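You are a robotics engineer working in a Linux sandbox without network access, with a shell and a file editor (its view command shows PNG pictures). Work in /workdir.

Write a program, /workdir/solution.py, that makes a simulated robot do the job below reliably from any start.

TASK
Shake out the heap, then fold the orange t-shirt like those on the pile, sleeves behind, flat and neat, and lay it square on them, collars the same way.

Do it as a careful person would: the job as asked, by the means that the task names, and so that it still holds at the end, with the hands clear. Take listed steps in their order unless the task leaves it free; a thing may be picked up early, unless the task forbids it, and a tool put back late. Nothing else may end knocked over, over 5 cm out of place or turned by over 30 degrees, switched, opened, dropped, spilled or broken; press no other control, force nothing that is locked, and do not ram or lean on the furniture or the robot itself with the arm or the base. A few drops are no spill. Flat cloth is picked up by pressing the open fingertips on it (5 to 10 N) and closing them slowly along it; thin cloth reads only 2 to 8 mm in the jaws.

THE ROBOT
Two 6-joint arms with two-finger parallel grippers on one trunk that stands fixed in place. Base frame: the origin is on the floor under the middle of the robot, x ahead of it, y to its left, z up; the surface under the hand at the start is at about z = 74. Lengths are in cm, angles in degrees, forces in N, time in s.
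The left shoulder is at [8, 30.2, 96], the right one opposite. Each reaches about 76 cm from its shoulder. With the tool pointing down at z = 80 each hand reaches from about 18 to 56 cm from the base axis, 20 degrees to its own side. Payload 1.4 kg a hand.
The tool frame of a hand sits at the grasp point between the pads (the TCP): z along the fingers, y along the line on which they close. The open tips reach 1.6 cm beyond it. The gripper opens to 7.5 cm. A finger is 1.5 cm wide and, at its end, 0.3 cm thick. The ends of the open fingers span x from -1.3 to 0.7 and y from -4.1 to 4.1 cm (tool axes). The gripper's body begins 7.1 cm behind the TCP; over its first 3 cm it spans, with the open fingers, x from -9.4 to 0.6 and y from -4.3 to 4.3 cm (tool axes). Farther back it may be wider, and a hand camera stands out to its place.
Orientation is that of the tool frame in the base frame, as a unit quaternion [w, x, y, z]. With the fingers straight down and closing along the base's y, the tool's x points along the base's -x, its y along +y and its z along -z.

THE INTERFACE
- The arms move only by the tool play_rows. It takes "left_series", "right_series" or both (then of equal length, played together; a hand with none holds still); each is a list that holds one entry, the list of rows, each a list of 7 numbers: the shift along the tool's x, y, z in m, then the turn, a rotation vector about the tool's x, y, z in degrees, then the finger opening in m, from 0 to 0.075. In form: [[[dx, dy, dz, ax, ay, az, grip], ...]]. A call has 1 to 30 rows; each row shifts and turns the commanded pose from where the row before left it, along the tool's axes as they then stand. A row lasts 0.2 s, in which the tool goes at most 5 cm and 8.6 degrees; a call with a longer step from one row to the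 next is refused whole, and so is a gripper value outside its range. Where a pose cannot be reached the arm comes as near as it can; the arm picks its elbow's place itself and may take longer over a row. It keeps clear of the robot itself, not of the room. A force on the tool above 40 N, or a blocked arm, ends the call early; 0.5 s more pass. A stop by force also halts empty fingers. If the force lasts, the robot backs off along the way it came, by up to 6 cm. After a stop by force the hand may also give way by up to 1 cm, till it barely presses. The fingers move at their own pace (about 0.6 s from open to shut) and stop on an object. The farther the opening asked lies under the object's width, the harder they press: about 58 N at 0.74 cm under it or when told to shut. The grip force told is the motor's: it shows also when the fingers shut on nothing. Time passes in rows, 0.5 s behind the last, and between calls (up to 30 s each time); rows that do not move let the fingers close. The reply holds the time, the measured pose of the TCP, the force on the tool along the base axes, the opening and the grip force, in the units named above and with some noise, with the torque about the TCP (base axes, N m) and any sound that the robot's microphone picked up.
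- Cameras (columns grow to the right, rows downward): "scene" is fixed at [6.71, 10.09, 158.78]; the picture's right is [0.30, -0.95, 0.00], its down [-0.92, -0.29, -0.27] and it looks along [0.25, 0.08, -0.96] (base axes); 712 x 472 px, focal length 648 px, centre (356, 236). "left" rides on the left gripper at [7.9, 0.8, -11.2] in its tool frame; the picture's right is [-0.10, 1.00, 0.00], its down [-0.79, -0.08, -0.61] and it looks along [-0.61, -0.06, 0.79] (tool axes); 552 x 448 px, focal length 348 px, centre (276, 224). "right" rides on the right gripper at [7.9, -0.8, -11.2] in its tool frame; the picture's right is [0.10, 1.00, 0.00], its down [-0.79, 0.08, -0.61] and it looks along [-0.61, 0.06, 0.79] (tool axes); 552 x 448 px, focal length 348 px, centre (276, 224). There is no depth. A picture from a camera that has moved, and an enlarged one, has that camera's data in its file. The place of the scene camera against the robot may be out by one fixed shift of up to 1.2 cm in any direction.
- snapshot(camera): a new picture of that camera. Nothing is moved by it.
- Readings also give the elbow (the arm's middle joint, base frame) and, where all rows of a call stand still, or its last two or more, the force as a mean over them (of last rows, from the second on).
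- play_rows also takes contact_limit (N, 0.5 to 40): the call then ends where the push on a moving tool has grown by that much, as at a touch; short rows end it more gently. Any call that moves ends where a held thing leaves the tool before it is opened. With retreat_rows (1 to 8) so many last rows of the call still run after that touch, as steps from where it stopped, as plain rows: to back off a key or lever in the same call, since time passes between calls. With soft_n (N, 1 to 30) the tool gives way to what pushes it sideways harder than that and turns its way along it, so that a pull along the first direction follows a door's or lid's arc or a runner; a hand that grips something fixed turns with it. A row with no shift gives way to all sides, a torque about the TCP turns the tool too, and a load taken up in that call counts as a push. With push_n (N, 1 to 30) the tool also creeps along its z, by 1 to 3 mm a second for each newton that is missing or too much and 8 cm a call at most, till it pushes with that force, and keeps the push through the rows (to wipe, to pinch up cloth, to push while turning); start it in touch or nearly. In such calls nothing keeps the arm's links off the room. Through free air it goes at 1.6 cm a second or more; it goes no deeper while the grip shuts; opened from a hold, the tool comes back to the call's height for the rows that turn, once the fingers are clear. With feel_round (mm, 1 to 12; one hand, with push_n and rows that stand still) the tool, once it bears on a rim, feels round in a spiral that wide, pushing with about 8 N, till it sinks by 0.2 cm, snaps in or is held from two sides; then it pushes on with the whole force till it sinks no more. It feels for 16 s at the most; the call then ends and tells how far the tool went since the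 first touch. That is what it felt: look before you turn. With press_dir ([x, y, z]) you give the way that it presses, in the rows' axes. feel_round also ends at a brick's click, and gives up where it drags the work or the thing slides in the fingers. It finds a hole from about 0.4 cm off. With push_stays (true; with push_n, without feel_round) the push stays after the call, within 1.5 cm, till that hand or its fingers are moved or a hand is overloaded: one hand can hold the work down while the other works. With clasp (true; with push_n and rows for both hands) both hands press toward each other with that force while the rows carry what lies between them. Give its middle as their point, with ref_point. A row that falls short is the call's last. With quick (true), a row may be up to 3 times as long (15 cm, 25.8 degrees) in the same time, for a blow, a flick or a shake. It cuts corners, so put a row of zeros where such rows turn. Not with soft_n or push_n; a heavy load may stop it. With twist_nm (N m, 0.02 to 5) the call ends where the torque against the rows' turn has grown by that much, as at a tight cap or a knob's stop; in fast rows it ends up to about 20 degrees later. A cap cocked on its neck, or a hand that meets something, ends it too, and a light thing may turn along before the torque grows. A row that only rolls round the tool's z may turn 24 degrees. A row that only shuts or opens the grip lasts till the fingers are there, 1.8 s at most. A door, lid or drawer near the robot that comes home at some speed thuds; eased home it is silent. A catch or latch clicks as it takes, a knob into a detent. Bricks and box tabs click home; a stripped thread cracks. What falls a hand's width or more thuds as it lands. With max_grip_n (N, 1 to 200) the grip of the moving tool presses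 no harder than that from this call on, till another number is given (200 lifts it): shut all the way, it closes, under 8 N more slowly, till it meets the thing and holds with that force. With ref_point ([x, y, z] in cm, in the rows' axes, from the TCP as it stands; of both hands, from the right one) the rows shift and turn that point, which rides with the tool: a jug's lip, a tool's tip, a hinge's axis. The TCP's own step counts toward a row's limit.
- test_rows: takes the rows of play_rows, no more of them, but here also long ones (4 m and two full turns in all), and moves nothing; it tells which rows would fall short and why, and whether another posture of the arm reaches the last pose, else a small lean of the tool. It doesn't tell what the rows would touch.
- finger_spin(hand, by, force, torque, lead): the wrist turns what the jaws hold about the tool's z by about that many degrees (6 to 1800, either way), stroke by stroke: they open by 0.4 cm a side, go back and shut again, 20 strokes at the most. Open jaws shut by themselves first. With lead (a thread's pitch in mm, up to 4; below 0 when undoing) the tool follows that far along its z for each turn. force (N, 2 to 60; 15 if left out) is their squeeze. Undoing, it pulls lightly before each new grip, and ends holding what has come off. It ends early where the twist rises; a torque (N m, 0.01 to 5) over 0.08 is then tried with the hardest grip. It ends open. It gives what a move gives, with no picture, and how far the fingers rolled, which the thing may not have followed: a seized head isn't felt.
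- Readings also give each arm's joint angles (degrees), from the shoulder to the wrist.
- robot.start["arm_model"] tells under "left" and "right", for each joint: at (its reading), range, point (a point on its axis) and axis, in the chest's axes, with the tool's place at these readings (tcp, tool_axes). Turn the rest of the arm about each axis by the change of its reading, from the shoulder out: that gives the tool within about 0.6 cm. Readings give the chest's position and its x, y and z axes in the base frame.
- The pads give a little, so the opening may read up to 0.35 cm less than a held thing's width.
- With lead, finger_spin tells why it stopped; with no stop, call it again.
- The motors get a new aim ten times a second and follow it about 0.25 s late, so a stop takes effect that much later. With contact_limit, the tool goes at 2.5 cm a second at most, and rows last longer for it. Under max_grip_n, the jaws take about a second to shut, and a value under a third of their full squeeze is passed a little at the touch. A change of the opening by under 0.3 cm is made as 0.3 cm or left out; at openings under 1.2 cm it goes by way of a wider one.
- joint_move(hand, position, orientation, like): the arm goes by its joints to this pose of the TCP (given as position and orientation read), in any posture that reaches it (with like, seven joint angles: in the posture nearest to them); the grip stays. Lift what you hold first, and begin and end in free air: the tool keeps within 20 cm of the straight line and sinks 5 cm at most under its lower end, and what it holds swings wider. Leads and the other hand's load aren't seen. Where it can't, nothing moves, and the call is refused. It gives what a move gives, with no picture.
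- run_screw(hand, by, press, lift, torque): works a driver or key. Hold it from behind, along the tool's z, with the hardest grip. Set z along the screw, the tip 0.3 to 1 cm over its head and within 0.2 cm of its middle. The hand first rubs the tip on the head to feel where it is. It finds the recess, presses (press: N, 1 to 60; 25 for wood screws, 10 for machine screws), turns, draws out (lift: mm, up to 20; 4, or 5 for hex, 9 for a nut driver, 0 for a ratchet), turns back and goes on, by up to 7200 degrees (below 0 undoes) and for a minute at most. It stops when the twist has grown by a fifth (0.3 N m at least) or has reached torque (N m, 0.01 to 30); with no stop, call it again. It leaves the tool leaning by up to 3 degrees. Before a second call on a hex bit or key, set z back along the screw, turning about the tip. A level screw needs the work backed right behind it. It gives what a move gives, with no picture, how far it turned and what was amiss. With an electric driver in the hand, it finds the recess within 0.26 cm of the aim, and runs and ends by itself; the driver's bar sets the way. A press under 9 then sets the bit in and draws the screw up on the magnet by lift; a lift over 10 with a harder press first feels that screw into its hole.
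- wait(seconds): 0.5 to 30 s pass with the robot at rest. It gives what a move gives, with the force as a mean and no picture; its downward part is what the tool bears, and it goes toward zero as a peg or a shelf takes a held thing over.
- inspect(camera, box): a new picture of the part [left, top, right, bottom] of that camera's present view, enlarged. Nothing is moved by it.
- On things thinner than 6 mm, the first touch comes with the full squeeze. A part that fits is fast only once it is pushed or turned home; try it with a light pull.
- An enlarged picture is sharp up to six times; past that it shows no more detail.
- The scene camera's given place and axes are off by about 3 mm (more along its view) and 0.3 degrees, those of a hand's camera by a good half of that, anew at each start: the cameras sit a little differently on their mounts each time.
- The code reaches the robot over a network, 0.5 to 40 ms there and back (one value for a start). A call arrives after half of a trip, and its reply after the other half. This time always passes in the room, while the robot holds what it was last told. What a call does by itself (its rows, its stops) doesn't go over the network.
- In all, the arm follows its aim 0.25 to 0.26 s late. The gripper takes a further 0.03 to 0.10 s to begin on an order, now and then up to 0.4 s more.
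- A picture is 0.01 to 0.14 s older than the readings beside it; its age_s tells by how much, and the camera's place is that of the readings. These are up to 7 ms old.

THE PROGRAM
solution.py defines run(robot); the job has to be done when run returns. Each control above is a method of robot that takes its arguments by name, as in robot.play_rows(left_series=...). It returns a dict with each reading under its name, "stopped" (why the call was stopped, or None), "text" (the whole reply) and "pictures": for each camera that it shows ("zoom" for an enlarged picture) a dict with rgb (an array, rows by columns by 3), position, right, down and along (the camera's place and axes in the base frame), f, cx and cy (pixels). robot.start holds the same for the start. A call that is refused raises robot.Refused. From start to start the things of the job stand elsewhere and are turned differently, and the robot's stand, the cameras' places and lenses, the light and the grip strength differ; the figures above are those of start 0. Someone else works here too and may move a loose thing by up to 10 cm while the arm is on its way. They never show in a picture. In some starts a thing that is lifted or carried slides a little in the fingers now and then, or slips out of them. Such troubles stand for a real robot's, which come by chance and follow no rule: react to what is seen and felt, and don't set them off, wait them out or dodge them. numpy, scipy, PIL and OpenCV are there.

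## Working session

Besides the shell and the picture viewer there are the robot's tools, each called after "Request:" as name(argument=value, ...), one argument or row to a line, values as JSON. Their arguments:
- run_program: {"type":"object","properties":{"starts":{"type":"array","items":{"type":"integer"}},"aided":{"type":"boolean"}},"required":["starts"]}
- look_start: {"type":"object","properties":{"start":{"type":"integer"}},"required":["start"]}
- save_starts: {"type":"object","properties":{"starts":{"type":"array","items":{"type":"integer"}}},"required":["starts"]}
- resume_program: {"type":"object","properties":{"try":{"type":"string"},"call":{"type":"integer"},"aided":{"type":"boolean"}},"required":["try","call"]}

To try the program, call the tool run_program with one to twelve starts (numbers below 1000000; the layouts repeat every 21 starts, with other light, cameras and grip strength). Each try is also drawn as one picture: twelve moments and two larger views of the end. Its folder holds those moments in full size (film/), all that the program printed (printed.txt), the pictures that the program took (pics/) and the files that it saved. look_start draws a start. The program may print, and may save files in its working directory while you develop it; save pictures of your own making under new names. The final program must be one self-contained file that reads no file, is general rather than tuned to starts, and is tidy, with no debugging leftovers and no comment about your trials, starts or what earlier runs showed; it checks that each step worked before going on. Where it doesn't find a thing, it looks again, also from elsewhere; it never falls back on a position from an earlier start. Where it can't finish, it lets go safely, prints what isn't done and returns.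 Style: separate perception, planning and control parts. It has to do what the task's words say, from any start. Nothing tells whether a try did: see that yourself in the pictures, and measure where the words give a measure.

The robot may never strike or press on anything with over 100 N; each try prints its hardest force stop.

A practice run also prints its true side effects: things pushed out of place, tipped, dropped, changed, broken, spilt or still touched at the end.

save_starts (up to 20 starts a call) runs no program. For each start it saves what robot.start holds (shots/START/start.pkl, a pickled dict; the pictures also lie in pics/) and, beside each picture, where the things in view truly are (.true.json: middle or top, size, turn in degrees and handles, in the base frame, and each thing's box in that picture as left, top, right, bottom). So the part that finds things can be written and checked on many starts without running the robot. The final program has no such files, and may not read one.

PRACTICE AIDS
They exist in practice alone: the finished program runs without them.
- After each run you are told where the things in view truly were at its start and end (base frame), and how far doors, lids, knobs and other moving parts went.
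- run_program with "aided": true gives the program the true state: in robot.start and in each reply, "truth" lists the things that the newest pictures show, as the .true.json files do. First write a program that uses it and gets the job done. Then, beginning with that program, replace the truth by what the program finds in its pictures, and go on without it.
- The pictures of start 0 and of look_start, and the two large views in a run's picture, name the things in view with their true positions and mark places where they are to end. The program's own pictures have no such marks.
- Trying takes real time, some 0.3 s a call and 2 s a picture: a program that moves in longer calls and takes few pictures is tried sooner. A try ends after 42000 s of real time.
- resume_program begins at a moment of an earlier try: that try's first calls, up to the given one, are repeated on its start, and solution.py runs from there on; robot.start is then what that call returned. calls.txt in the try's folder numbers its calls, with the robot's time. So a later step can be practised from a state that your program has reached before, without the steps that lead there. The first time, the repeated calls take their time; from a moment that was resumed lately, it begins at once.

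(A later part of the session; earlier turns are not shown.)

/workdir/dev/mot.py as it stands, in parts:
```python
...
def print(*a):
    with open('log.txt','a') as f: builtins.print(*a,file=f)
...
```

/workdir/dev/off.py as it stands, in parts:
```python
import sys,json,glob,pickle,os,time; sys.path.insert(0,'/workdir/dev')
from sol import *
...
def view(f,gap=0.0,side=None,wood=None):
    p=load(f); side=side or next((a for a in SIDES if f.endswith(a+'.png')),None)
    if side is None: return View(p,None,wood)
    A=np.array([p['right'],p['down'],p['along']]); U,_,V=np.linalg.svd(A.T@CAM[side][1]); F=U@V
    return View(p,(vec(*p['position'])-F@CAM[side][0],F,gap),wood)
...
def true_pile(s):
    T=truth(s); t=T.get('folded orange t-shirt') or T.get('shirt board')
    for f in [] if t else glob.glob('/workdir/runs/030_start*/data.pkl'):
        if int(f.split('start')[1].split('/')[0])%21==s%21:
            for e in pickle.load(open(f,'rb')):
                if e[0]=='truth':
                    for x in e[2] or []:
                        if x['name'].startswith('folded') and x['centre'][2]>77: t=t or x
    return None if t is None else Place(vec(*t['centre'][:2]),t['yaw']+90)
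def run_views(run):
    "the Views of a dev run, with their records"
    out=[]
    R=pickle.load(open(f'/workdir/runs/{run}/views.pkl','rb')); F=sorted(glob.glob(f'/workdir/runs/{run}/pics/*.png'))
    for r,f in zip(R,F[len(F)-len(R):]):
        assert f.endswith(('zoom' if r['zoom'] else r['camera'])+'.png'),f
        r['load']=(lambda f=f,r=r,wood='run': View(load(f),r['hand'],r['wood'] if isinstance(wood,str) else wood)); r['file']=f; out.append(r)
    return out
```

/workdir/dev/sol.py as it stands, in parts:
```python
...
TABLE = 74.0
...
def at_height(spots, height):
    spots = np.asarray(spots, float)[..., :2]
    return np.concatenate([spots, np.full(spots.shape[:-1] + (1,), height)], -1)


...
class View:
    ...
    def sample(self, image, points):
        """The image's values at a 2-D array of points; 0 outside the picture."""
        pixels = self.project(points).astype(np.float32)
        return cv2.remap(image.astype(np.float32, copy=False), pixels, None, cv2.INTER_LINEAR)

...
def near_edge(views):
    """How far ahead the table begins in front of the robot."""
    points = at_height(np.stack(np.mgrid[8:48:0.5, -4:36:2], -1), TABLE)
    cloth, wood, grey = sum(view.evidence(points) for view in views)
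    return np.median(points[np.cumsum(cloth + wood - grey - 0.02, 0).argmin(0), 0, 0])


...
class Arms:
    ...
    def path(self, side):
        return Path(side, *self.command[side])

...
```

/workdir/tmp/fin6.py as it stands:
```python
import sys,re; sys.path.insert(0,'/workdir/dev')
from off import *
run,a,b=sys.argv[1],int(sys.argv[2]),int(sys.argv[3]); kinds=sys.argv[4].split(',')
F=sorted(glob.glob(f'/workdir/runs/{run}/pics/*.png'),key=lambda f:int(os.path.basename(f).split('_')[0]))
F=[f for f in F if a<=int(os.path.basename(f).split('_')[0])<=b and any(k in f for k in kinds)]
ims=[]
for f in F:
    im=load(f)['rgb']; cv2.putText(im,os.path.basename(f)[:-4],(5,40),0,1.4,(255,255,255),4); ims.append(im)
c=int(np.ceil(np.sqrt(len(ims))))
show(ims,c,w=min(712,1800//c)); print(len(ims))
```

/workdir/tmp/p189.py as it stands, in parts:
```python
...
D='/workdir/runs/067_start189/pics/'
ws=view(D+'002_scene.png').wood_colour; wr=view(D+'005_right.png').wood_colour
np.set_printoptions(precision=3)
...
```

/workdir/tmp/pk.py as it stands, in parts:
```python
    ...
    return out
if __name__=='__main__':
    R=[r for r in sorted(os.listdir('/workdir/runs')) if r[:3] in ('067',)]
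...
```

View /workdir/tmp/m.png

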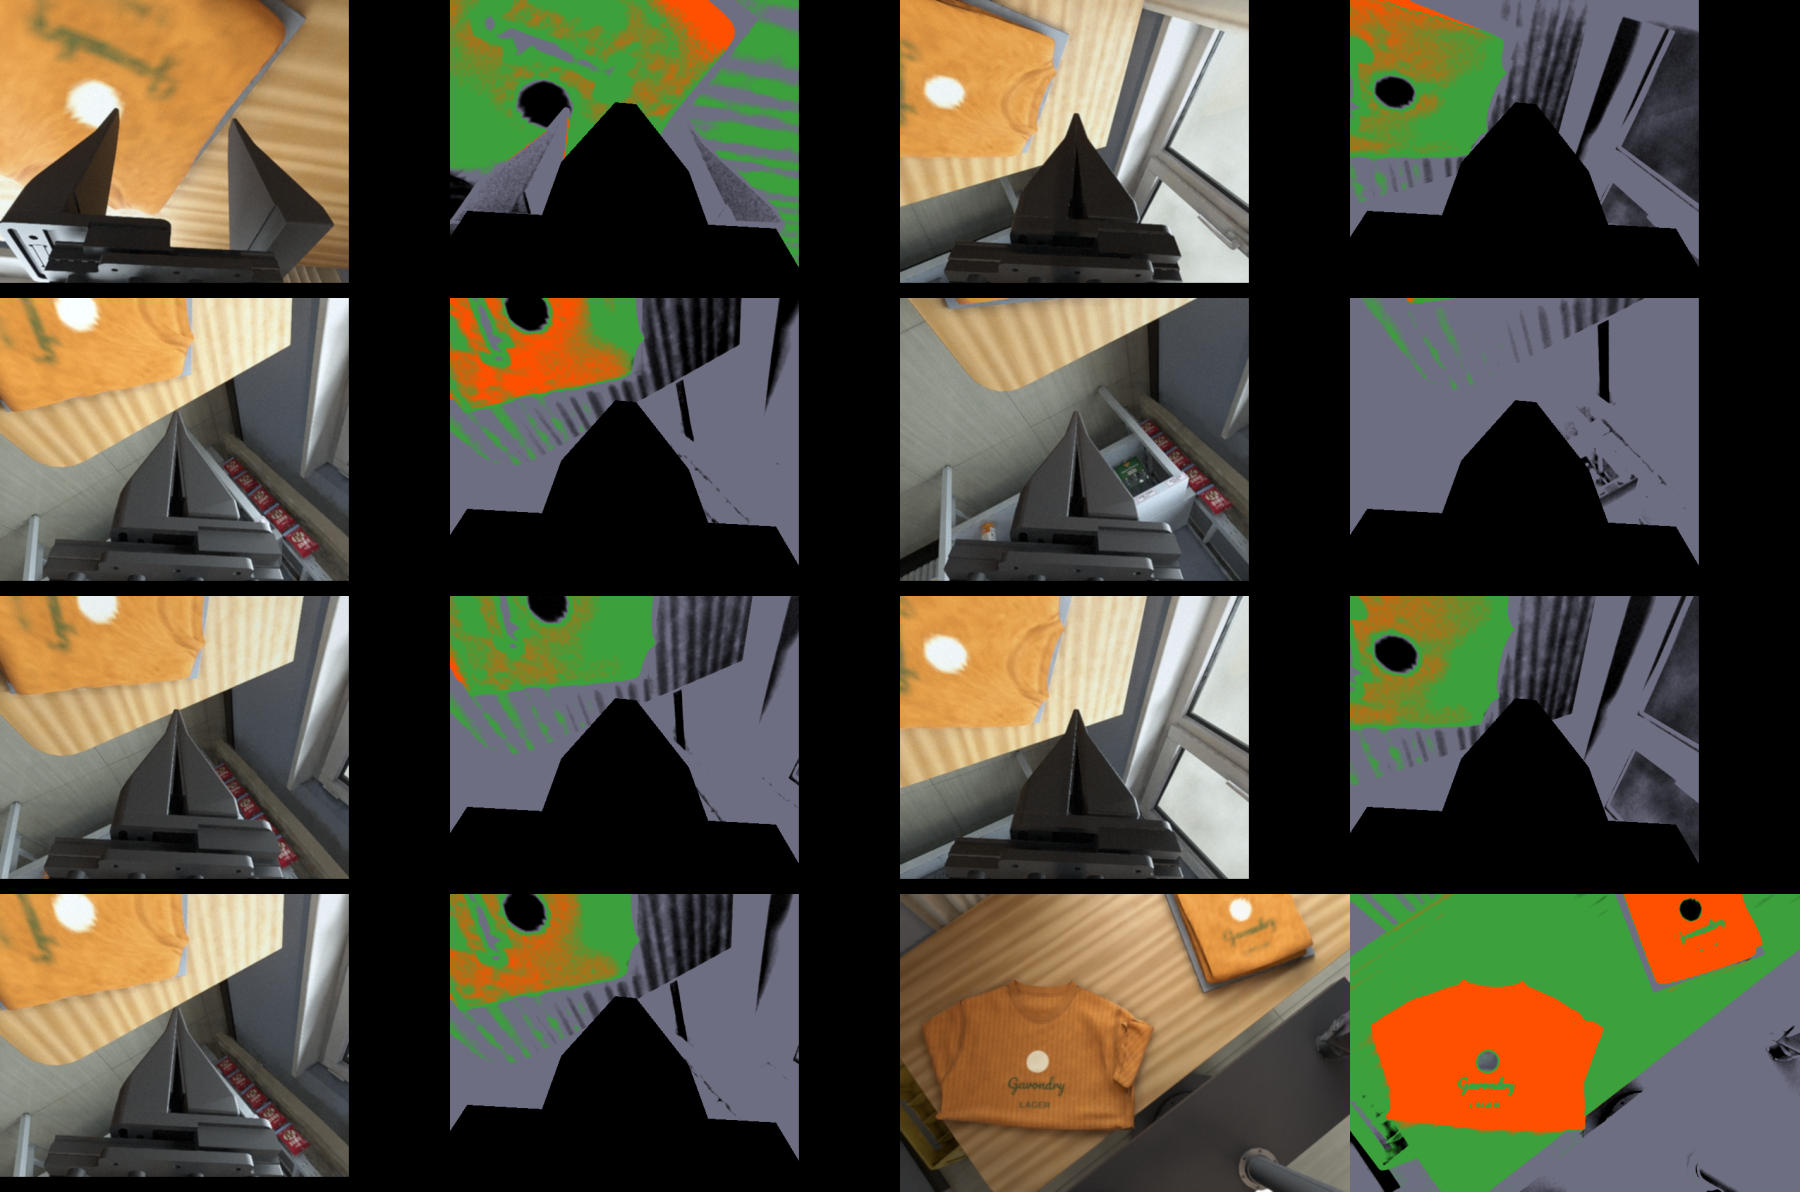

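```bash
cd /workdir; cat > tmp/wc.py <<'E'
import sys; sys.path.insert(0,'/workdir/dev')
from off import *
from multiprocessing import Pool
num=lambda f:int(os.path.basename(f).split('_')[0])
def one(run):
    F=sorted(glob.glob(f'/workdir/runs/{run}/pics/*.png'),key=num)
    R=[f for f in F if f.endswith('right.png')]; S=[f for f in F if f.endswith('scene.png')]
    if len(R)<3 or len(S)<2 or num(R[1])>8: return None
    return run,[view(S[1]).wood_colour,view(R[0].replace('right','left'),7.5).wood_colour,view(R[0],7.5).wood_colour,view(R[1]).wood_colour,view(R[2],7.5).wood_colour]
if __name__=='__main__':
    R=[r for r in sorted(os.listdir('/workdir/runs')) if r[:3]>='045']
    f=lambda w:'   None    ' if w is None else '%.3f,%.3f'%tuple(w)
    seen=set()
    for o in Pool(8).map(one,R,1):
        if o and o[0][4:] not in seen: seen.add(o[0][4:]); print(o[0].ljust(13),' | '.join(map(f,o[1])))
E
time python3 tmp/wc.py
```

```text
058_start113  0.266,0.416 | 0.242,0.399 | 0.202,0.384 | 0.192,0.374 | 0.208,0.360
058_start114  0.264,0.399 | 0.254,0.385 | 0.221,0.333 | 0.234,0.375 | 0.232,0.328
058_start115  0.289,0.456 | 0.332,0.434 | 0.238,0.381 | 0.233,0.364 | 0.245,0.385
058_start116  0.239,0.382 | 0.244,0.387 | 0.234,0.336 | 0.221,0.347 | 0.217,0.303
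058_start118  0.247,0.338 | 0.221,0.325 | 0.222,0.392 | 0.188,0.355 |    None    
058_start119  0.275,0.415 | 0.244,0.390 | 0.223,0.402 | 0.196,0.394 |    None    
058_start120  0.288,0.428 | 0.282,0.441 | 0.293,0.420 | 0.266,0.391 | 0.242,0.383
058_start121  0.237,0.363 | 0.211,0.348 | 0.236,0.359 | 0.236,0.379 | 0.230,0.341
058_start122  0.268,0.417 | 0.312,0.426 | 0.288,0.447 | 0.280,0.482 |    None    
058_start123  0.267,0.429 | 0.269,0.459 | 0.307,0.486 | 0.206,0.347 | 0.263,0.386
058_start124  0.260,0.415 | 0.265,0.425 | 0.303,0.452 | 0.260,0.371 |    None    
058_start125  0.262,0.394 | 0.225,0.363 | 0.254,0.354 | 0.189,0.266 | 0.232,0.306
059_start126  0.232,0.353 | 0.200,0.350 | 0.208,0.329 | 0.205,0.356 | 0.183,0.308
059_start127  0.251,0.399 | 0.247,0.386 | 0.222,0.399 | 0.157,0.272 | 0.190,0.316
059_start128  0.223,0.369 | 0.244,0.384 | 0.274,0.451 | 0.243,0.387 | 0.225,0.317
059_start129  0.270,0.445 | 0.282,0.405 | 0.246,0.427 | 0.218,0.403 |    None    
059_start130  0.198,0.367 | 0.217,0.354 | 0.211,0.399 | 0.176,0.340 | 0.171,0.304
059_start131  0.264,0.475 | 0.275,0.464 | 0.283,0.436 | 0.217,0.346 | 0.266,0.433
059_start132  0.254,0.414 | 0.272,0.410 | 0.279,0.405 | 0.292,0.437 | 0.296,0.436
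059_start133  0.243,0.425 | 0.297,0.443 | 0.239,0.456 | 0.176,0.341 | 0.220,0.400
059_start134  0.227,0.383 | 0.260,0.395 | 0.239,0.368 | 0.172,0.318 |    None    
059_start135  0.207,0.363 | 0.284,0.412 | 0.257,0.413 | 0.238,0.396 | 0.246,0.419
059_start136  0.197,0.334 | 0.205,0.297 | 0.213,0.324 | 0.207,0.331 | 0.189,0.270
059_start137  0.281,0.396 | 0.269,0.394 | 0.232,0.352 | 0.225,0.407 | 0.213,0.315
060_start139  0.231,0.440 | 0.341,0.515 | 0.305,0.499 | 0.258,0.438 | 0.277,0.447
060_start140  0.397,0.550 | 0.245,0.440 | 0.288,0.483 | 0.280,0.468 | 0.280,0.448
060_start141  0.258,0.455 | 0.265,0.436 | 0.270,0.402 | 0.254,0.386 | 0.268,0.420
060_start142  0.221,0.367 | 0.229,0.362 | 0.224,0.371 | 0.169,0.280 | 0.181,0.293
060_start143  0.207,0.410 | 0.259,0.466 | 0.218,0.438 | 0.160,0.362 |    None    
060_start144  0.235,0.362 | 0.224,0.377 | 0.223,0.343 | 0.208,0.321 | 0.219,0.334
060_start145  0.272,0.434 | 0.246,0.409 | 0.298,0.463 | 0.183,0.331 |    None    
060_start146  0.264,0.428 | 0.240,0.413 | 0.245,0.418 | 0.232,0.406 | 0.235,0.394
060_start147  0.275,0.463 | 0.269,0.453 | 0.274,0.487 | 0.239,0.424 | 0.404,0.516
060_start148  0.247,0.402 | 0.271,0.412 | 0.275,0.456 | 0.173,0.350 | 0.292,0.494
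060_start149  0.309,0.411 | 0.323,0.454 | 0.273,0.435 | 0.264,0.415 | 0.245,0.355
060_start150  0.246,0.367 | 0.237,0.371 | 0.273,0.417 | 0.258,0.393 | 0.267,0.417
061_start151  0.356,0.511 | 0.266,0.437 | 0.307,0.458 | 0.323,0.493 |    None    
061_start152  0.214,0.374 | 0.257,0.382 | 0.255,0.419 | 0.212,0.386 | 0.183,0.285
061_start153  0.332,0.443 | 0.304,0.443 | 0.273,0.389 | 0.263,0.409 |    None    
061_start154  0.267,0.404 | 0.231,0.372 | 0.296,0.451 | 0.258,0.382 | 0.220,0.291
061_start155  0.290,0.443 | 0.309,0.468 | 0.258,0.387 | 0.191,0.299 | 0.228,0.335
061_start156  0.286,0.454 | 0.263,0.435 | 0.272,0.399 | 0.253,0.396 | 0.266,0.371
061_start157  0.225,0.405 | 0.261,0.454 | 0.288,0.454 | 0.274,0.445 | 0.260,0.388
061_start158  0.271,0.451 | 0.318,0.476 | 0.334,0.507 | 0.279,0.413 | 0.305,0.414
061_start159  0.267,0.438 | 0.304,0.464 | 0.291,0.459 | 0.304,0.479 |    None    
061_start160  0.251,0.408 | 0.268,0.427 | 0.242,0.396 | 0.249,0.404 | 0.247,0.401
061_start161  0.289,0.443 | 0.250,0.402 | 0.268,0.442 | 0.226,0.371 | 0.240,0.369
061_start162  0.277,0.354 | 0.299,0.381 | 0.306,0.407 | 0.282,0.361 | 0.259,0.280
062_start163  0.266,0.401 | 0.226,0.402 | 0.248,0.373 | 0.233,0.378 | 0.284,0.464
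062_start164  0.278,0.470 | 0.280,0.465 | 0.266,0.459 | 0.231,0.406 | 0.264,0.463
062_start165  0.271,0.439 | 0.229,0.416 | 0.328,0.449 | 0.312,0.446 | 0.337,0.498
062_start166  0.241,0.393 | 0.226,0.375 | 0.313,0.494 | 0.153,0.264 | 0.263,0.454
062_start167  0.292,0.462 | 0.419,0.534 | 0.273,0.437 | 0.227,0.397 | 0.281,0.471
062_start168  0.247,0.396 | 0.241,0.404 | 0.192,0.330 | 0.178,0.423 | 0.169,0.410
062_start169  0.218,0.390 | 0.242,0.404 | 0.252,0.385 | 0.271,0.416 | 0.281,0.428
062_start170  0.243,0.429 | 0.191,0.372 | 0.229,0.401 | 0.210,0.369 | 0.219,0.399
062_start171  0.242,0.388 | 0.258,0.400 | 0.302,0.451 | 0.189,0.328 | 0.245,0.409
062_start172  0.246,0.446 | 0.253,0.437 | 0.260,0.486 | 0.244,0.398 |    None    
062_start173  0.279,0.447 | 0.276,0.434 | 0.318,0.517 | 0.265,0.468 | 0.300,0.500
062_start174  0.170,0.345 | 0.220,0.354 | 0.251,0.423 | 0.235,0.391 | 0.255,0.423
063_start180  0.193,0.403 | 0.237,0.422 | 0.232,0.406 | 0.238,0.417 |    None    
065_start175  0.290,0.419 | 0.323,0.453 |    None     | 0.290,0.457 | 0.288,0.464
065_start176  0.190,0.345 | 0.240,0.354 | 0.235,0.414 | 0.200,0.335 | 0.222,0.397
065_start177  0.216,0.379 | 0.223,0.364 | 0.265,0.460 | 0.216,0.374 | 0.247,0.428
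065_start178  0.310,0.426 | 0.223,0.353 | 0.225,0.347 | 0.225,0.360 | 0.285,0.444
065_start179  0.128,0.403 | 0.261,0.454 | 0.336,0.547 | 0.204,0.380 | 0.303,0.504
065_start181  0.226,0.429 | 0.288,0.455 | 0.259,0.468 | 0.200,0.400 | 0.236,0.443
065_start182  0.265,0.444 | 0.274,0.467 | 0.275,0.444 | 0.222,0.356 | 0.282,0.464
065_start183  0.279,0.506 | 0.283,0.498 | 0.281,0.462 | 0.265,0.456 | 0.268,0.478
065_start184  0.285,0.424 | 0.264,0.380 | 0.254,0.383 | 0.205,0.349 | 0.297,0.478
065_start185  0.263,0.398 | 0.308,0.458 |    None     | 0.249,0.453 | 0.268,0.482
065_start186  0.275,0.471 | 0.280,0.471 | 0.363,0.499 | 0.253,0.420 | 0.364,0.534
065_start187  0.283,0.476 | 0.277,0.461 | 0.299,0.498 | 0.256,0.443 | 0.336,0.551
067_start188  0.276,0.438 | 0.260,0.415 | 0.246,0.374 | 0.222,0.335 | 0.265,0.428
067_start189  0.231,0.363 | 0.245,0.389 | 0.196,0.368 | 0.314,0.609 | 0.187,0.373
067_start190  0.237,0.443 | 0.255,0.450 | 0.268,0.459 | 0.267,0.447 | 0.268,0.455
067_start191  0.231,0.360 | 0.321,0.441 | 0.205,0.306 | 0.235,0.371 | 0.220,0.380
067_start192  0.252,0.371 | 0.310,0.386 | 0.223,0.357 | 0.207,0.382 |    None    
067_start193  0.328,0.462 | 0.234,0.405 | 0.359,0.578 | 0.234,0.372 | 0.314,0.513
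067_start194  0.231,0.425 | 0.278,0.454 | 0.255,0.429 | 0.246,0.416 | 0.236,0.400
067_start195  0.195,0.419 | 0.281,0.470 | 0.304,0.546 | 0.260,0.449 | 0.300,0.537
067_start196  0.218,0.374 | 0.243,0.393 | 0.185,0.333 | 0.169,0.321 | 0.219,0.394
067_start197  0.300,0.438 | 0.298,0.432 | 0.349,0.464 | 0.344,0.449 | 0.364,0.483
067_start198  0.264,0.422 | 0.176,0.369 | 0.301,0.496 | 0.215,0.379 | 0.262,0.432
067_start199  0.233,0.386 | 0.256,0.393 | 0.208,0.347 | 0.202,0.376 | 0.287,0.492
real	0m10.043s
user	0m16.098s
sys	0m3.344s
```

```bash
cd /workdir; cat src/c_shirt.py; grep -n "def next_sleeve" -A22 src/d_planning.py; python3 tmp/fin6.py 067_start192 10 420 scene
```

```text
HALO = 0.3  # how far an outline lies outside the cloth's true edge
# The flat shirt's corners, as (distance from the hem, distance to the left of its middle).
HALF_SHIRT = np.array([(0, 0), (0, 23.2), (40, 23.2), (40.5, 26), (54, 33.5), (61.5, 22), (67, 8), (65.5, 0)], float)
SHIRT = np.vstack([HALF_SHIRT, HALF_SHIRT[-2::-1] * (1, -1)])
HEM_ENDS, SLEEVE_TIPS = ({side: HALF_SHIRT[corner] * (1, SIGN[side]) for side in SIDES} for corner in (1, 4))
LIKELY_HOLDS = np.array([*HEM_ENDS.values(), *SLEEVE_TIPS.values(), *SHIRT[6:9]])
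LETTERING = [(6.5, (7.2, 18)), (10.7, (5.2, 12))]  # for each line, how far below the disc it is and the room that it takes


def near_edge(views):
    """How far ahead the table begins in front of the robot."""
    points = at_height(np.stack(np.mgrid[8:48:0.5, -4:36:2], -1), TABLE)
    cloth, wood, grey = sum(view.evidence(points) for view in views)
    return np.median(points[np.cumsum(cloth + wood - grey - 0.02, 0).argmin(0), 0, 0])


def find_dot(views, near, height):
    """The middle of the pale disc that is printed on the shirt's chest, from the first view that shows it near this spot."""
    offsets = np.stack(np.mgrid[-32:33, -32:33], -1) * 0.5
    points, radius = at_height(near + offsets, height), norm(offsets[22:-22, 22:-22])
    core, whole, ring = (np.float32(part / part.sum()) for part in (radius < 2.4, radius < 3, (radius > 3.5) & (radius < 4.8)))
    for view in views:
        blue, cloth, free = (view.sample(image, points) for image in (np.log(view.rgb[..., 2] + 14), view.cloth, view.free))
        inside, round_it = (cv2.filter2D(blue * free, -1, part) / (cv2.filter2D(free, -1, part) + 1e-3) for part in (core, ring))
        score = ((inside - round_it) * (cv2.filter2D(cloth, -1, ring) > 0.4) * (cv2.filter2D(free, -1, core) > 0.6)
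                 * (view.steepness(points) > 0.45) * (norm(offsets) < 11))
        note("dot", score.max(), points.reshape(-1, 3)[score.argmax()])
        if score.max() > 0.55 and cv2.filter2D(free, -1, whole).flat[score.argmax()] > 0.88:
            return points[score > 0.85 * score.max()].mean(0)[:2]
    return None


def read_print(views, near):
    """The disc on the pile's top shirt, heading roughly from the dark lettering to the collar; None unless a view shows both."""
    headings, best, most = np.arange(-180, 180, 5), None, 0.06
    for view in views:
        dot = find_dot([view], near, PILE_TOP)
        if dot is None:
            continue
        points = at_height([Place(dot, heading).moved(-6.8).grid((1.6, 11), 9) for heading in headings], PILE_TOP)
        seen, colours = view.sample(view.free, points) > 0.99, view.sample(np.log(view.rgb + 14), points)
        red, green, _ = np.moveaxis(np.median(colours[seen], 0) - colours, -1, 0)
        ink = (seen * np.clip(np.minimum(2 * (red - green) + 0.1, red), 0, 0.2)).mean(1)
        note("ink", dot, headings[ink.argmax()], 100 * ink.max())
        if ink.max() > most:
            best, most = Place(dot, headings[ink.argmax()]), ink.max()
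    return best


def knit_heading(view, near, height):
    """The way in which the knit's ribs, and so the shirt's length, run round a place; None if they don't show."""
    offsets = np.stack(np.mgrid[-60:61, -60:61], -1) * 0.2
    points = at_height(near.origin + offsets, height)
    weight = (cv2.erode(view.sample(view.cloth, points), np.ones((5, 5))) > 0.6) * ramp(norm(offsets), 12, 6)
    shade = view.sample(view.shade, points)
    spectrum = np.abs(np.fft.fft2(np.clip(shade - blur(shade, 4), -0.04, 0.04) * weight, (1024, 1024)))
    headings = near.heading + np.arange(-25, 25.1, 0.5)
    waves = towards(headings + 90)[..., None] / np.arange(1.1, 1.45, 0.02) * 0.2 * 1024
    strength = spectrum[tuple(waves.round().astype(int))].max(1)
    note("knit", headings[strength.argmax()], strength.max() / (np.median(strength) + 1e-9))
    return headings[strength.argmax()] if strength.max() > 4 * np.median(strength) else None


def creasing(view, dot, height, size):
    """How sharply creases show as dark lines on a rectangle of cloth round the disc's place, leaving out the print."""
    offsets = np.stack(np.meshgrid(*(np.arange(-extent / 2, extent / 2, 0.2) for extent in size), indexing="ij"), -1) - (1, 0)
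    points, origin = at_height(dot.origin + offsets @ dot.axes, height), Place(vec(0, 0), 0.0)
    plain = (cv2.erode(np.uint8(view.sample(view.free * (1 - view.grey), points) > 0.5), np.ones((15, 15))) > 0) & (norm(offsets) > 5)
    for distance, box in LETTERING:
        plain &= origin.moved(-distance).outside(offsets, box) > 0
    (uu, uv), (_, vv) = (np.gradient(slope, 0.2) for slope in np.gradient(blur(view.sample(view.shade, points), 2.75), 0.2))
    return np.percentile(((uu + vv) / 2 + np.hypot((uu - vv) / 2, uv))[plain], 98) if plain.mean() > 0.2 else 0.0


def straight_line(along, across):
    """Offset and slant of the line that most of these points follow."""
    fit = least_squares(lambda p: across - p[0] - p[1] * along, (np.median(across), 0.0), loss="cauchy", f_scale=0.5)
    return fit.x[0], np.degrees(np.arctan(fit.x[1]))


class Outline:
    """The patch that the loose shirt covers, seen from above at some height."""

    def __init__(self, views, pile, height=TABLE + 0.6):
        points, self.views = at_height(GRID, height), views
        cloth, wood, grey = sum(view.evidence(points) * (view.off_pile(points, pile, FOLDED_SIZE + 2.5, BOARD_TOP, PILE_TOP) > 0)
                                for view in views)
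        mask = np.uint8((cloth + wood > 0.15) & (blur(cloth - wood - 0.3 * grey, 0.3 / CELL) > 0))
        mask = cv2.morphologyEx(cv2.morphologyEx(mask, cv2.MORPH_OPEN, disc(0.75)), cv2.MORPH_CLOSE, disc(0.75))
        labels, count = ndimage.label(mask)
        sizes = np.bincount(labels[(GRID[..., 0] > 16) & (GRID[..., 0] < 75)], minlength=count + 1)[1:]
        if not count or sizes.max() * CELL ** 2 < 40:
            raise Trouble("the shirt is not in sight")
        mask = ndimage.binary_fill_holes(labels == sizes.argmax() + 1)
        rim = tuple(max(cv2.findContours(np.uint8(mask), cv2.RETR_EXTERNAL, cv2.CHAIN_APPROX_NONE)[0], key=len)[:, 0].T[::-1])
        self.spots, self.rim, self.votes = GRID[mask], GRID[rim], (cloth - wood) / (cloth + wood + 0.1)
        self.by_table = cv2.dilate(np.uint8((wood > 0.15) & ~mask), disc(1.5))[rim] > 0

    def inward(self, spot, radius=6.0):
        """The direction in which the cloth lies from a spot on its rim."""
        return unit(self.spots[norm(self.spots - spot) < radius].mean(0) - spot)

    def tip(self, direction, near=None):
        """The point of the cloth that juts out farthest in a direction; with near, within a hand's breadth of that."""
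        rim = self.rim if near is None else self.rim[norm(self.rim - near) < 9]
        if not len(rim):
            raise Trouble("a corner of the shirt is not where it was put")
        reach = rim @ direction
        front = rim[reach > reach.max() - 0.4]
        return front[norm(front - np.median(front, 0)).argmin()]

    def hem(self):
        """The two ends, left one first, of a straight edge of the hem's length that faces the robot, or None."""
        front = self.rim[self.rim[:, 0] < self.rim[:, 0].min() + 24]
        best, least = None, 1.0
        for slant in range(-30, 31, 5):
            place = Place(vec(0, 0), slant)
            u, v = place.local(front).T
            near = u < u.min() + 9
            left, right = (front[near][(SIGN[side] * 0.8 * v - u)[near].argmax()] for side in SIDES)
            place, width = Place((left + right) / 2, bearing(left - right) - 90), norm(left - right)
            u, v = place.local(self.spots).T
            edge = np.array([u[np.abs(v - part * width) < 1].min(initial=9) for part in np.linspace(-0.45, 0.45, 15)])
            body = np.mean([np.ptp(v[np.abs(u - depth) < 0.5]) if (np.abs(u - depth) < 0.5).any() else 0 for depth in (5, 10)])
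            misfit = max(abs(width - 44) / 7, np.abs(edge).max() / 4.5, abs(body - width) / 8, abs(place.heading) / 25)
            if misfit < least:
                best, least = (left, right), misfit
        note("hem", best, least)
        return best

    def ends(self, place, lines):
        """Where the cloth begins and ends along a place's axis, on lines at these distances to its left."""
        u, v = place.local(self.spots).T
        strips = [u[np.abs(v - line) < 0.5] for line in lines]
        if not all(len(strip) for strip in strips):
            raise Trouble("the shirt does not lie where it was put")
        return np.array([(strip.min() + HALO, strip.max() - HALO) for strip in strips]).T

    def sides(self, place, lines):
        """The cloth's right and left edges on lines across a place's axis."""
        return self.ends(place.moved(angle=90), -np.asarray(lines))

    def body(self, place):
        """For a shirt spread out from this place: its frame at the middle of the hem, and its width if it lies flat."""
        lines = np.arange(5.0, 33)
        for _ in range(2):
            right, left = self.sides(place, lines)
            offset, slant = straight_line(lines, (left + right) / 2)
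            place = place.moved(0, offset, slant)
        hem = self.ends(place, np.linspace(-18, 18, 13))[0]
        right, left = self.sides(place, lines)
        width = np.median((left - right)[-9:])
        note("body", place, width, np.percentile(left - right, 15), np.round(hem, 1), np.round(right[::3], 1), np.round(left[::3], 1))
        flat = -2.6 < width - HEM_WIDTH < 6 and np.percentile(left - right, 15) > HEM_WIDTH - 5 and np.ptp(np.sort(hem)[2:-2]) < 4.5
        return place.moved(np.median(hem), np.median((left + right)[-9:]) / 2), width if flat else None

    def top_half(self, place):
        """For a shirt folded across: its frame, from the fold toward the collar, its length, and the ends of the fold that show."""
        lines = np.linspace(-18, 18, 19)
        offset, slant = straight_line(lines, self.ends(place, lines)[0])
        place = place.moved(offset, 0, -slant)
        edges = np.median(self.sides(place, np.arange(2.0, 6)), 1)
        shown = [self.by_table[norm(self.rim - place.spot(3.5, edge)).argmin()] for edge in edges]
        return place, self.ends(place, lines[3:-3])[1].max(), edges[shown]


def shirt_rim(step):
    """Points all round the flat shirt, about this far apart."""
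    return np.vstack([np.linspace(a, b, max(1, round(norm(b - a) / step)), endpoint=False) for a, b in zip(SHIRT, SHIRT[1:])])


def draped(points, left, right):
    """Where points of the shirt hang (up, left) from the middle between two that are held, and in which of the two layers."""
    along, offsets = unit(left - right), points - (left + right) / 2
    across, depth = (offsets * along).sum(-1), offsets[..., 1] * along[..., 0] - offsets[..., 0] * along[..., 1]
    beyond = np.maximum(np.abs(across) - norm(left - right) / 2, 0)
    return np.stack([-np.hypot(depth, 0.8 * beyond), across - 0.6 * np.sign(across) * beyond], -1), depth > 0


class Drape:
    """Which two points of its rim the shirt hung from, doubled, before it was laid down with its ridge heading for top.

    The shirt's left is taken to be the side that the left hand holds.
    """

    def __init__(self, outline, top, span):
        cells = GRID[::4, ::4]
        votes = outline.votes[::4, ::4] * (np.abs(cells[..., 0] - 38.5) < 21)
        behind, holds = np.cumsum(votes[::-1], 0)[::-1], shirt_rim(4)
        left, right = holds[np.array(np.nonzero((holds[:, 1:] >= 0) & (np.abs(norm(holds[:, None] - holds) - span - 5) < 9)))]
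        rims = np.round(draped(shirt_rim(0.7), left[:, None], right[:, None])[0]).astype(int)
        fronts = np.zeros((len(left), 101), int)
        np.minimum.at(fronts, (np.arange(len(left))[:, None], rims[..., 1] + 50), rims[..., 0])
        shifts = np.stack(np.mgrid[-14:13, -6:7:2], -1).reshape(-1, 2)
        x, y = np.round(top - cells[0, 0] + shifts).astype(int).T[..., None]
        covered = behind[np.clip(x + fronts[:, None], 0, len(behind) - 1), np.clip(y + np.arange(-50, 51), 0, behind.shape[1] - 1)]
        odd = 0.5 * (norm(left - right) - span - 3) ** 2 + 3 * sum(norm(hold[:, None] - LIKELY_HOLDS).min(1) for hold in (left, right))
        score = covered.sum(-1) - odd[:, None] - shifts ** 2 @ (0.6, 1.0)
        best, shift = np.unravel_index(score.argmax(), score.shape)
        self.held, self.top = {LEFT: left[best], RIGHT: right[best]}, top + shifts[shift]
        self.by_shoulders = min(left[best, 0], right[best, 0]) > 36 and right[best, 1] < 0 < left[best, 1]
        note("drape", left[best], right[best], shifts[shift], self.by_shoulders)

    def spot(self, points):
        """Where these points of the shirt lie on the table."""
        return self.top + draped(points, *self.held.values())[0]

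    def lies_free(self, point):
        """Whether a point of the shirt lies well clear of the other layer."""
        rim = shirt_rim(1)
        other = self.spot(rim[draped(rim, *self.held.values())[1] != draped(point, *self.held.values())[1]])
        return len(other) < 3 or cv2.pointPolygonTest(cv2.convexHull(np.float32(other)), self.spot(point).tolist(), True) < -3
211:def next_sleeve(drape):
212-    """The hand that should now move on to the sleeve of its side, as the other has a good hold; None if neither should."""
213-    costs = {}
214-    for side, tip in SLEEVE_TIPS.items():
215-        kept = drape.held[OTHER[side]]
216-        cost = min(norm(kept - SLEEVE_TIPS[OTHER[side]]), *(15 + 0.2 * norm(kept - end) for end in HEM_ENDS.values()))
217-        if cost < 24 and norm(kept - tip) > 20 and drape.spot(tip)[0] < 56 and drape.lies_free(tip):
218-            costs[side] = cost
219-    return min(costs, key=costs.get, default=None)
220-
221-
222-def shift_for_pinch(side, spot, pile):
223-    """How far to the left a spot has to be moved to lie within the hand's reach and clear of the pile."""
224-    shifts = np.arange(-20.0, 13)
225-    spots = spot + shifts[:, None] * (0, 1)
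226-    lack = np.maximum(radius_of(side, spots) - PINCH_REACH + 3.5, 7 - pile.outside(spots, BOARD_SIZE))
227-    return shifts[(np.abs(shifts) + 5 * np.maximum(lack, 0)).argmin()]
228-
229-
230-def after_push(origin, heading, push):
231-    """Where pushes (place on the edge, inward normal and travel, in the pile's axes) take a pile that slides evenly."""
232-    spot, normal, travel = push[..., :2], push[..., 2:4], push[..., 4]
233-    lever = spot[..., 0] * normal[..., 1] - spot[..., 1] * normal[..., 0]
50
```

View /workdir/tmp/m.png

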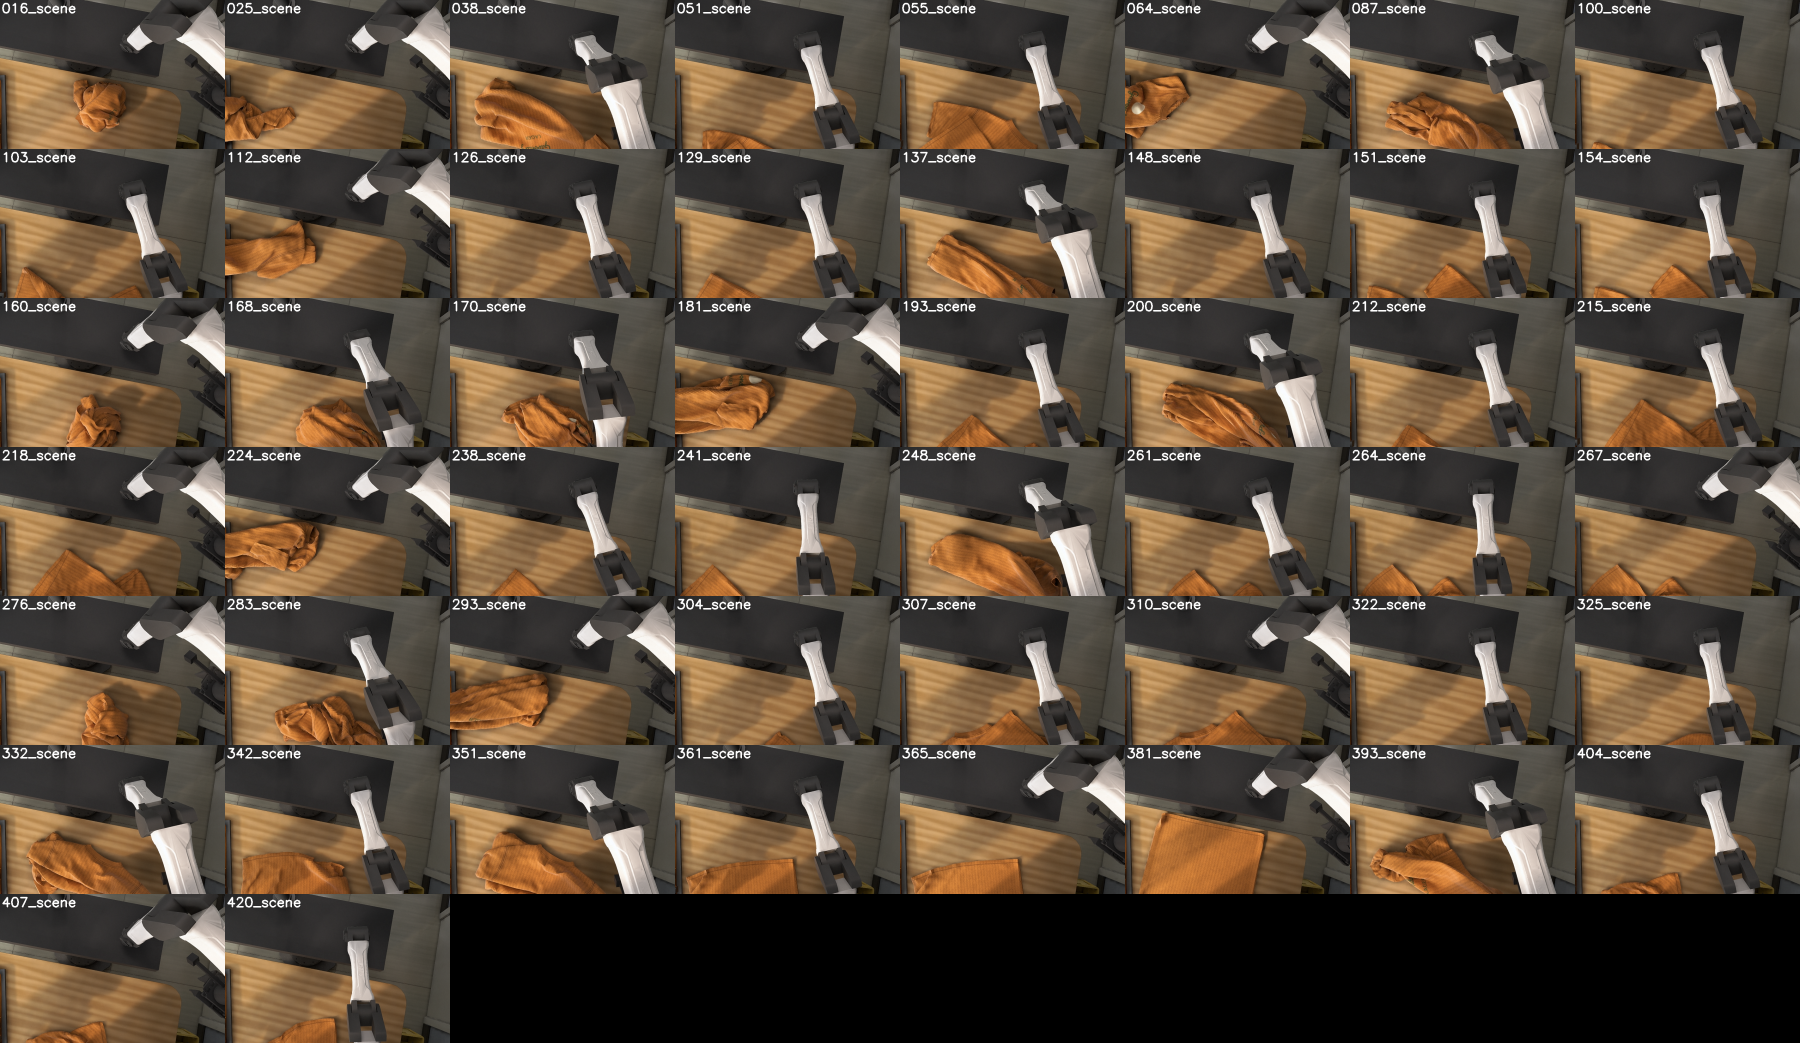

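```bash
cd /workdir; cat > tmp/p192.py <<'E'
import sys; sys.path.insert(0,'/workdir/dev')
from off import *
from multiprocessing import Pool
num=lambda f:int(os.path.basename(f).split('_')[0])
def cover(run):
    S=sorted(glob.glob(f'/workdir/runs/{run}/pics/*scene.png'),key=num)
    if len(S)<3: return
    v=view(S[1]); xs=np.arange(20,100.)
    far=[xs[v.sample(v.free,at_height(np.stack([xs,xs*0+y],-1),TABLE)[None])[0]>.5].max(initial=0) for y in (-5,16,38)]
    T=open(f'/workdir/runs/{run}/calls.txt').read().splitlines()
    return run,near_edge([v]),far,len(T),T[-1][:30]
if __name__=='__main__':
    R=[r for r in sorted(os.listdir('/workdir/runs')) if r[:3] in('061','062','065','067')]
    for o in Pool(8).map(cover,R,1):
        if o: print(int(o[0][9:])%21,*o)
E
python3 tmp/p192.py; sed -n 36,60p runs/067_start192/calls.txt | cut -c1-220; tail -3 runs/067_start192/calls.txt | cut -c1-200; ls runs/067_start192; python3 tmp/fin6.py 067_start192 420 2000 scene; ls runs/067_start192/pics/*.png | xargs -n1 basename | sort -n | tail -3
```

```text
4 061_start151 19.0 [np.float64(64.0), np.float64(67.0), np.float64(71.0)] 241 241 378.4 s play_rows
5 061_start152 15.5 [np.float64(99.0), np.float64(97.0), np.float64(73.0)] 203 203 342.7 s play_rows
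6 061_start153 20.0 [np.float64(65.0), np.float64(68.0), np.float64(71.0)] 354 354 585.0 s play_rows
7 061_start154 17.5 [np.float64(74.0), np.float64(77.0), np.float64(81.0)] 246 246 375.2 s play_rows
8 061_start155 16.0 [np.float64(63.0), np.float64(57.0), np.float64(51.0)] 232 232 400.0 s play_rows
9 061_start156 20.0 [np.float64(65.0), np.float64(79.0), np.float64(69.0)] 299 299 504.6 s play_rows
10 061_start157 24.0 [np.float64(70.0), np.float64(72.0), np.float64(74.0)] 506 506 802.7 s play_rows
11 061_start158 19.0 [np.float64(92.0), np.float64(99.0), np.float64(74.0)] 214 214 359.8 s play_rows
12 061_start159 47.5 [np.float64(97.0), np.float64(85.0), np.float64(0.0)] 370 370 656.9 s play_rows
13 061_start160 20.5 [np.float64(64.0), np.float64(72.0), np.float64(79.0)] 212 212 340.3 s play_rows
14 061_start161 18.0 [np.float64(73.0), np.float64(76.0), np.float64(79.0)] 218 218 364.3 s joint_move
15 061_start162 18.5 [np.float64(80.0), np.float64(89.0), np.float64(99.0)] 216 216 374.3 s play_rows
16 062_start163 18.0 [np.float64(61.0), np.float64(60.0), np.float64(58.0)] 232 232 386.6 s play_rows
17 062_start164 17.0 [np.float64(85.0), np.float64(73.0), np.float64(60.0)] 228 228 373.0 s play_rows
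18 062_start165 17.0 [np.float64(69.0), np.float64(63.0), np.float64(57.0)] 302 302 483.3 s play_rows
19 062_start166 19.5 [np.float64(99.0), np.float64(99.0), np.float64(75.0)] 146 146 240.9 s play_rows
20 062_start167 20.0 [np.float64(73.0), np.float64(92.0), np.float64(63.0)] 644 644 1111.8 s play_rows
0 062_start168 19.5 [np.float64(78.0), np.float64(83.0), np.float64(56.0)] 263 263 419.6 s play_rows
1 062_start169 19.0 [np.float64(64.0), np.float64(67.0), np.float64(71.0)] 232 232 382.2 s play_rows
2 062_start170 19.0 [np.float64(64.0), np.float64(81.0), np.float64(98.0)] 272 272 455.2 s play_rows
3 062_start171 19.5 [np.float64(70.0), np.float64(67.0), np.float64(64.0)] 259 259 435.0 s play_rows
4 062_start172 19.5 [np.float64(94.0), np.float64(75.0), np.float64(56.0)] 244 244 357.1 s play_rows
5 062_start173 15.5 [np.float64(99.0), np.float64(99.0), np.float64(99.0)] 793 793 1250.7 s play_rows
6 062_start174 20.0 [np.float64(78.0), np.float64(75.0), np.float64(0.0)] 406 406 693.6 s play_rows
7 065_start175 16.5 [np.float64(80.0), np.float64(72.0), np.float64(63.0)] 539 539 800.4 s play_rows
8 065_start176 16.0 [np.float64(85.0), np.float64(66.0), np.float64(46.0)] 292 292 475.8 s joint_move
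9 065_start177 19.25 [np.float64(87.0), np.float64(99.0), np.float64(97.0)] 249 249 428.1 s play_rows
10 065_start178 24.0 [np.float64(99.0), np.float64(99.0), np.float64(99.0)] 909 909 1535.2 s play_rows
11 065_start179 20.5 [np.float64(71.0), np.float64(70.0), np.float64(69.0)] 229 229 363.4 s play_rows
13 065_start181 20.0 [np.float64(99.0), np.float64(98.0), np.float64(66.0)] 427 427 711.8 s play_rows
14 065_start182 16.0 [np.float64(73.0), np.float64(66.0), np.float64(58.0)] 197 197 337.1 s play_rows
15 065_start183 20.0 [np.float64(62.0), np.float64(70.0), np.float64(78.0)] 241 241 385.9 s play_rows
16 065_start184 19.0 [np.float64(73.0), np.float64(79.0), np.float64(54.0)] 270 270 432.2 s play_rows
17 065_start185 15.5 [np.float64(78.0), np.float64(77.0), np.float64(0.0)] 571 571 899.9 s play_rows
18 065_start186 17.5 [np.float64(79.0), np.float64(74.0), np.float64(70.0)] 267 267 408.0 s play_rows
19 065_start187 19.5 [np.float64(97.0), np.float64(98.0), np.float64(99.0)] 149 149 239.1 s joint_move
20 067_start188 19.0 [np.float64(77.0), np.float64(76.0), np.float64(75.0)] 264 264 399.5 s play_rows
0 067_start189 19.5 [np.float64(79.0), np.float64(95.0), np.float64(89.0)] 547 547 913.8 s play_rows
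1 067_start190 18.5 [np.float64(78.0), np.float64(72.0), np.float64(66.0)] 224 224 379.4 s play_rows
2 067_start191 19.5 [np.float64(78.0), np.float64(78.0), np.float64(57.0)] 238 238 383.9 s play_rows
3 067_start192 19.5 [np.float64(55.0), np.float64(51.0), np.float64(47.0)] 919 919 1614.7 s play_rows
4 067_start193 19.0 [np.float64(67.0), np.float64(66.0), np.float64(65.0)] 342 342 578.3 s play_rows
5 067_start194 18.0 [np.float64(61.0), np.float64(73.0), np.float64(85.0)] 446 446 745.0 s play_rows
6 067_start195 19.0 [np.float64(72.0), np.float64(67.0), np.float64(62.0)] 316 316 537.3 s play_rows
7 067_start196 17.0 [np.float64(58.0), np.float64(55.0), np.float64(52.0)] 233 233 385.1 s play_rows
8 067_start197 15.0 [np.float64(99.0), np.float64(99.0), np.float64(99.0)] 239 239 408.0 s play_rows
9 067_start198 19.5 [np.float64(93.0), np.float64(85.0), np.float64(76.0)] 216 216 358.4 s play_rows
10 067_start199 24.5 [np.float64(82.0), np.float64(72.0), np.float64(61.0)] 217 217 372.2 s play_rows
36 58.3 s play_rows
37 59.2 s play_rows
38 59.9 s play_rows
39 61.7 s play_rows
40 65.9 s play_rows
41 65.9 s snapshot
42 69.8 s play_rows
43 73.2 s play_rows
44 73.2 s snapshot
45 75.6 s play_rows
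46 77.0 s play_rows
47 78.3 s play_rows
48 80.0 s play_rows
49 81.5 s play_rows
50 84.7 s play_rows
51 84.7 s snapshot
52 87.6 s play_rows
53 87.6 s snapshot
54 91.3 s play_rows
55 94.7 s play_rows
56 95.8 s play_rows
57 96.5 s play_rows
58 97.3 s play_rows
59 98.1 s play_rows
60 98.8 s play_rows
917 1610.5 s play_rows
918 1611.8 s play_rows
919 1614.7 s play_rows
calls.txt
film
film.png
pics
printed.txt
solution.py
68
940_scene.png
943_scene.png
945_right.png
```

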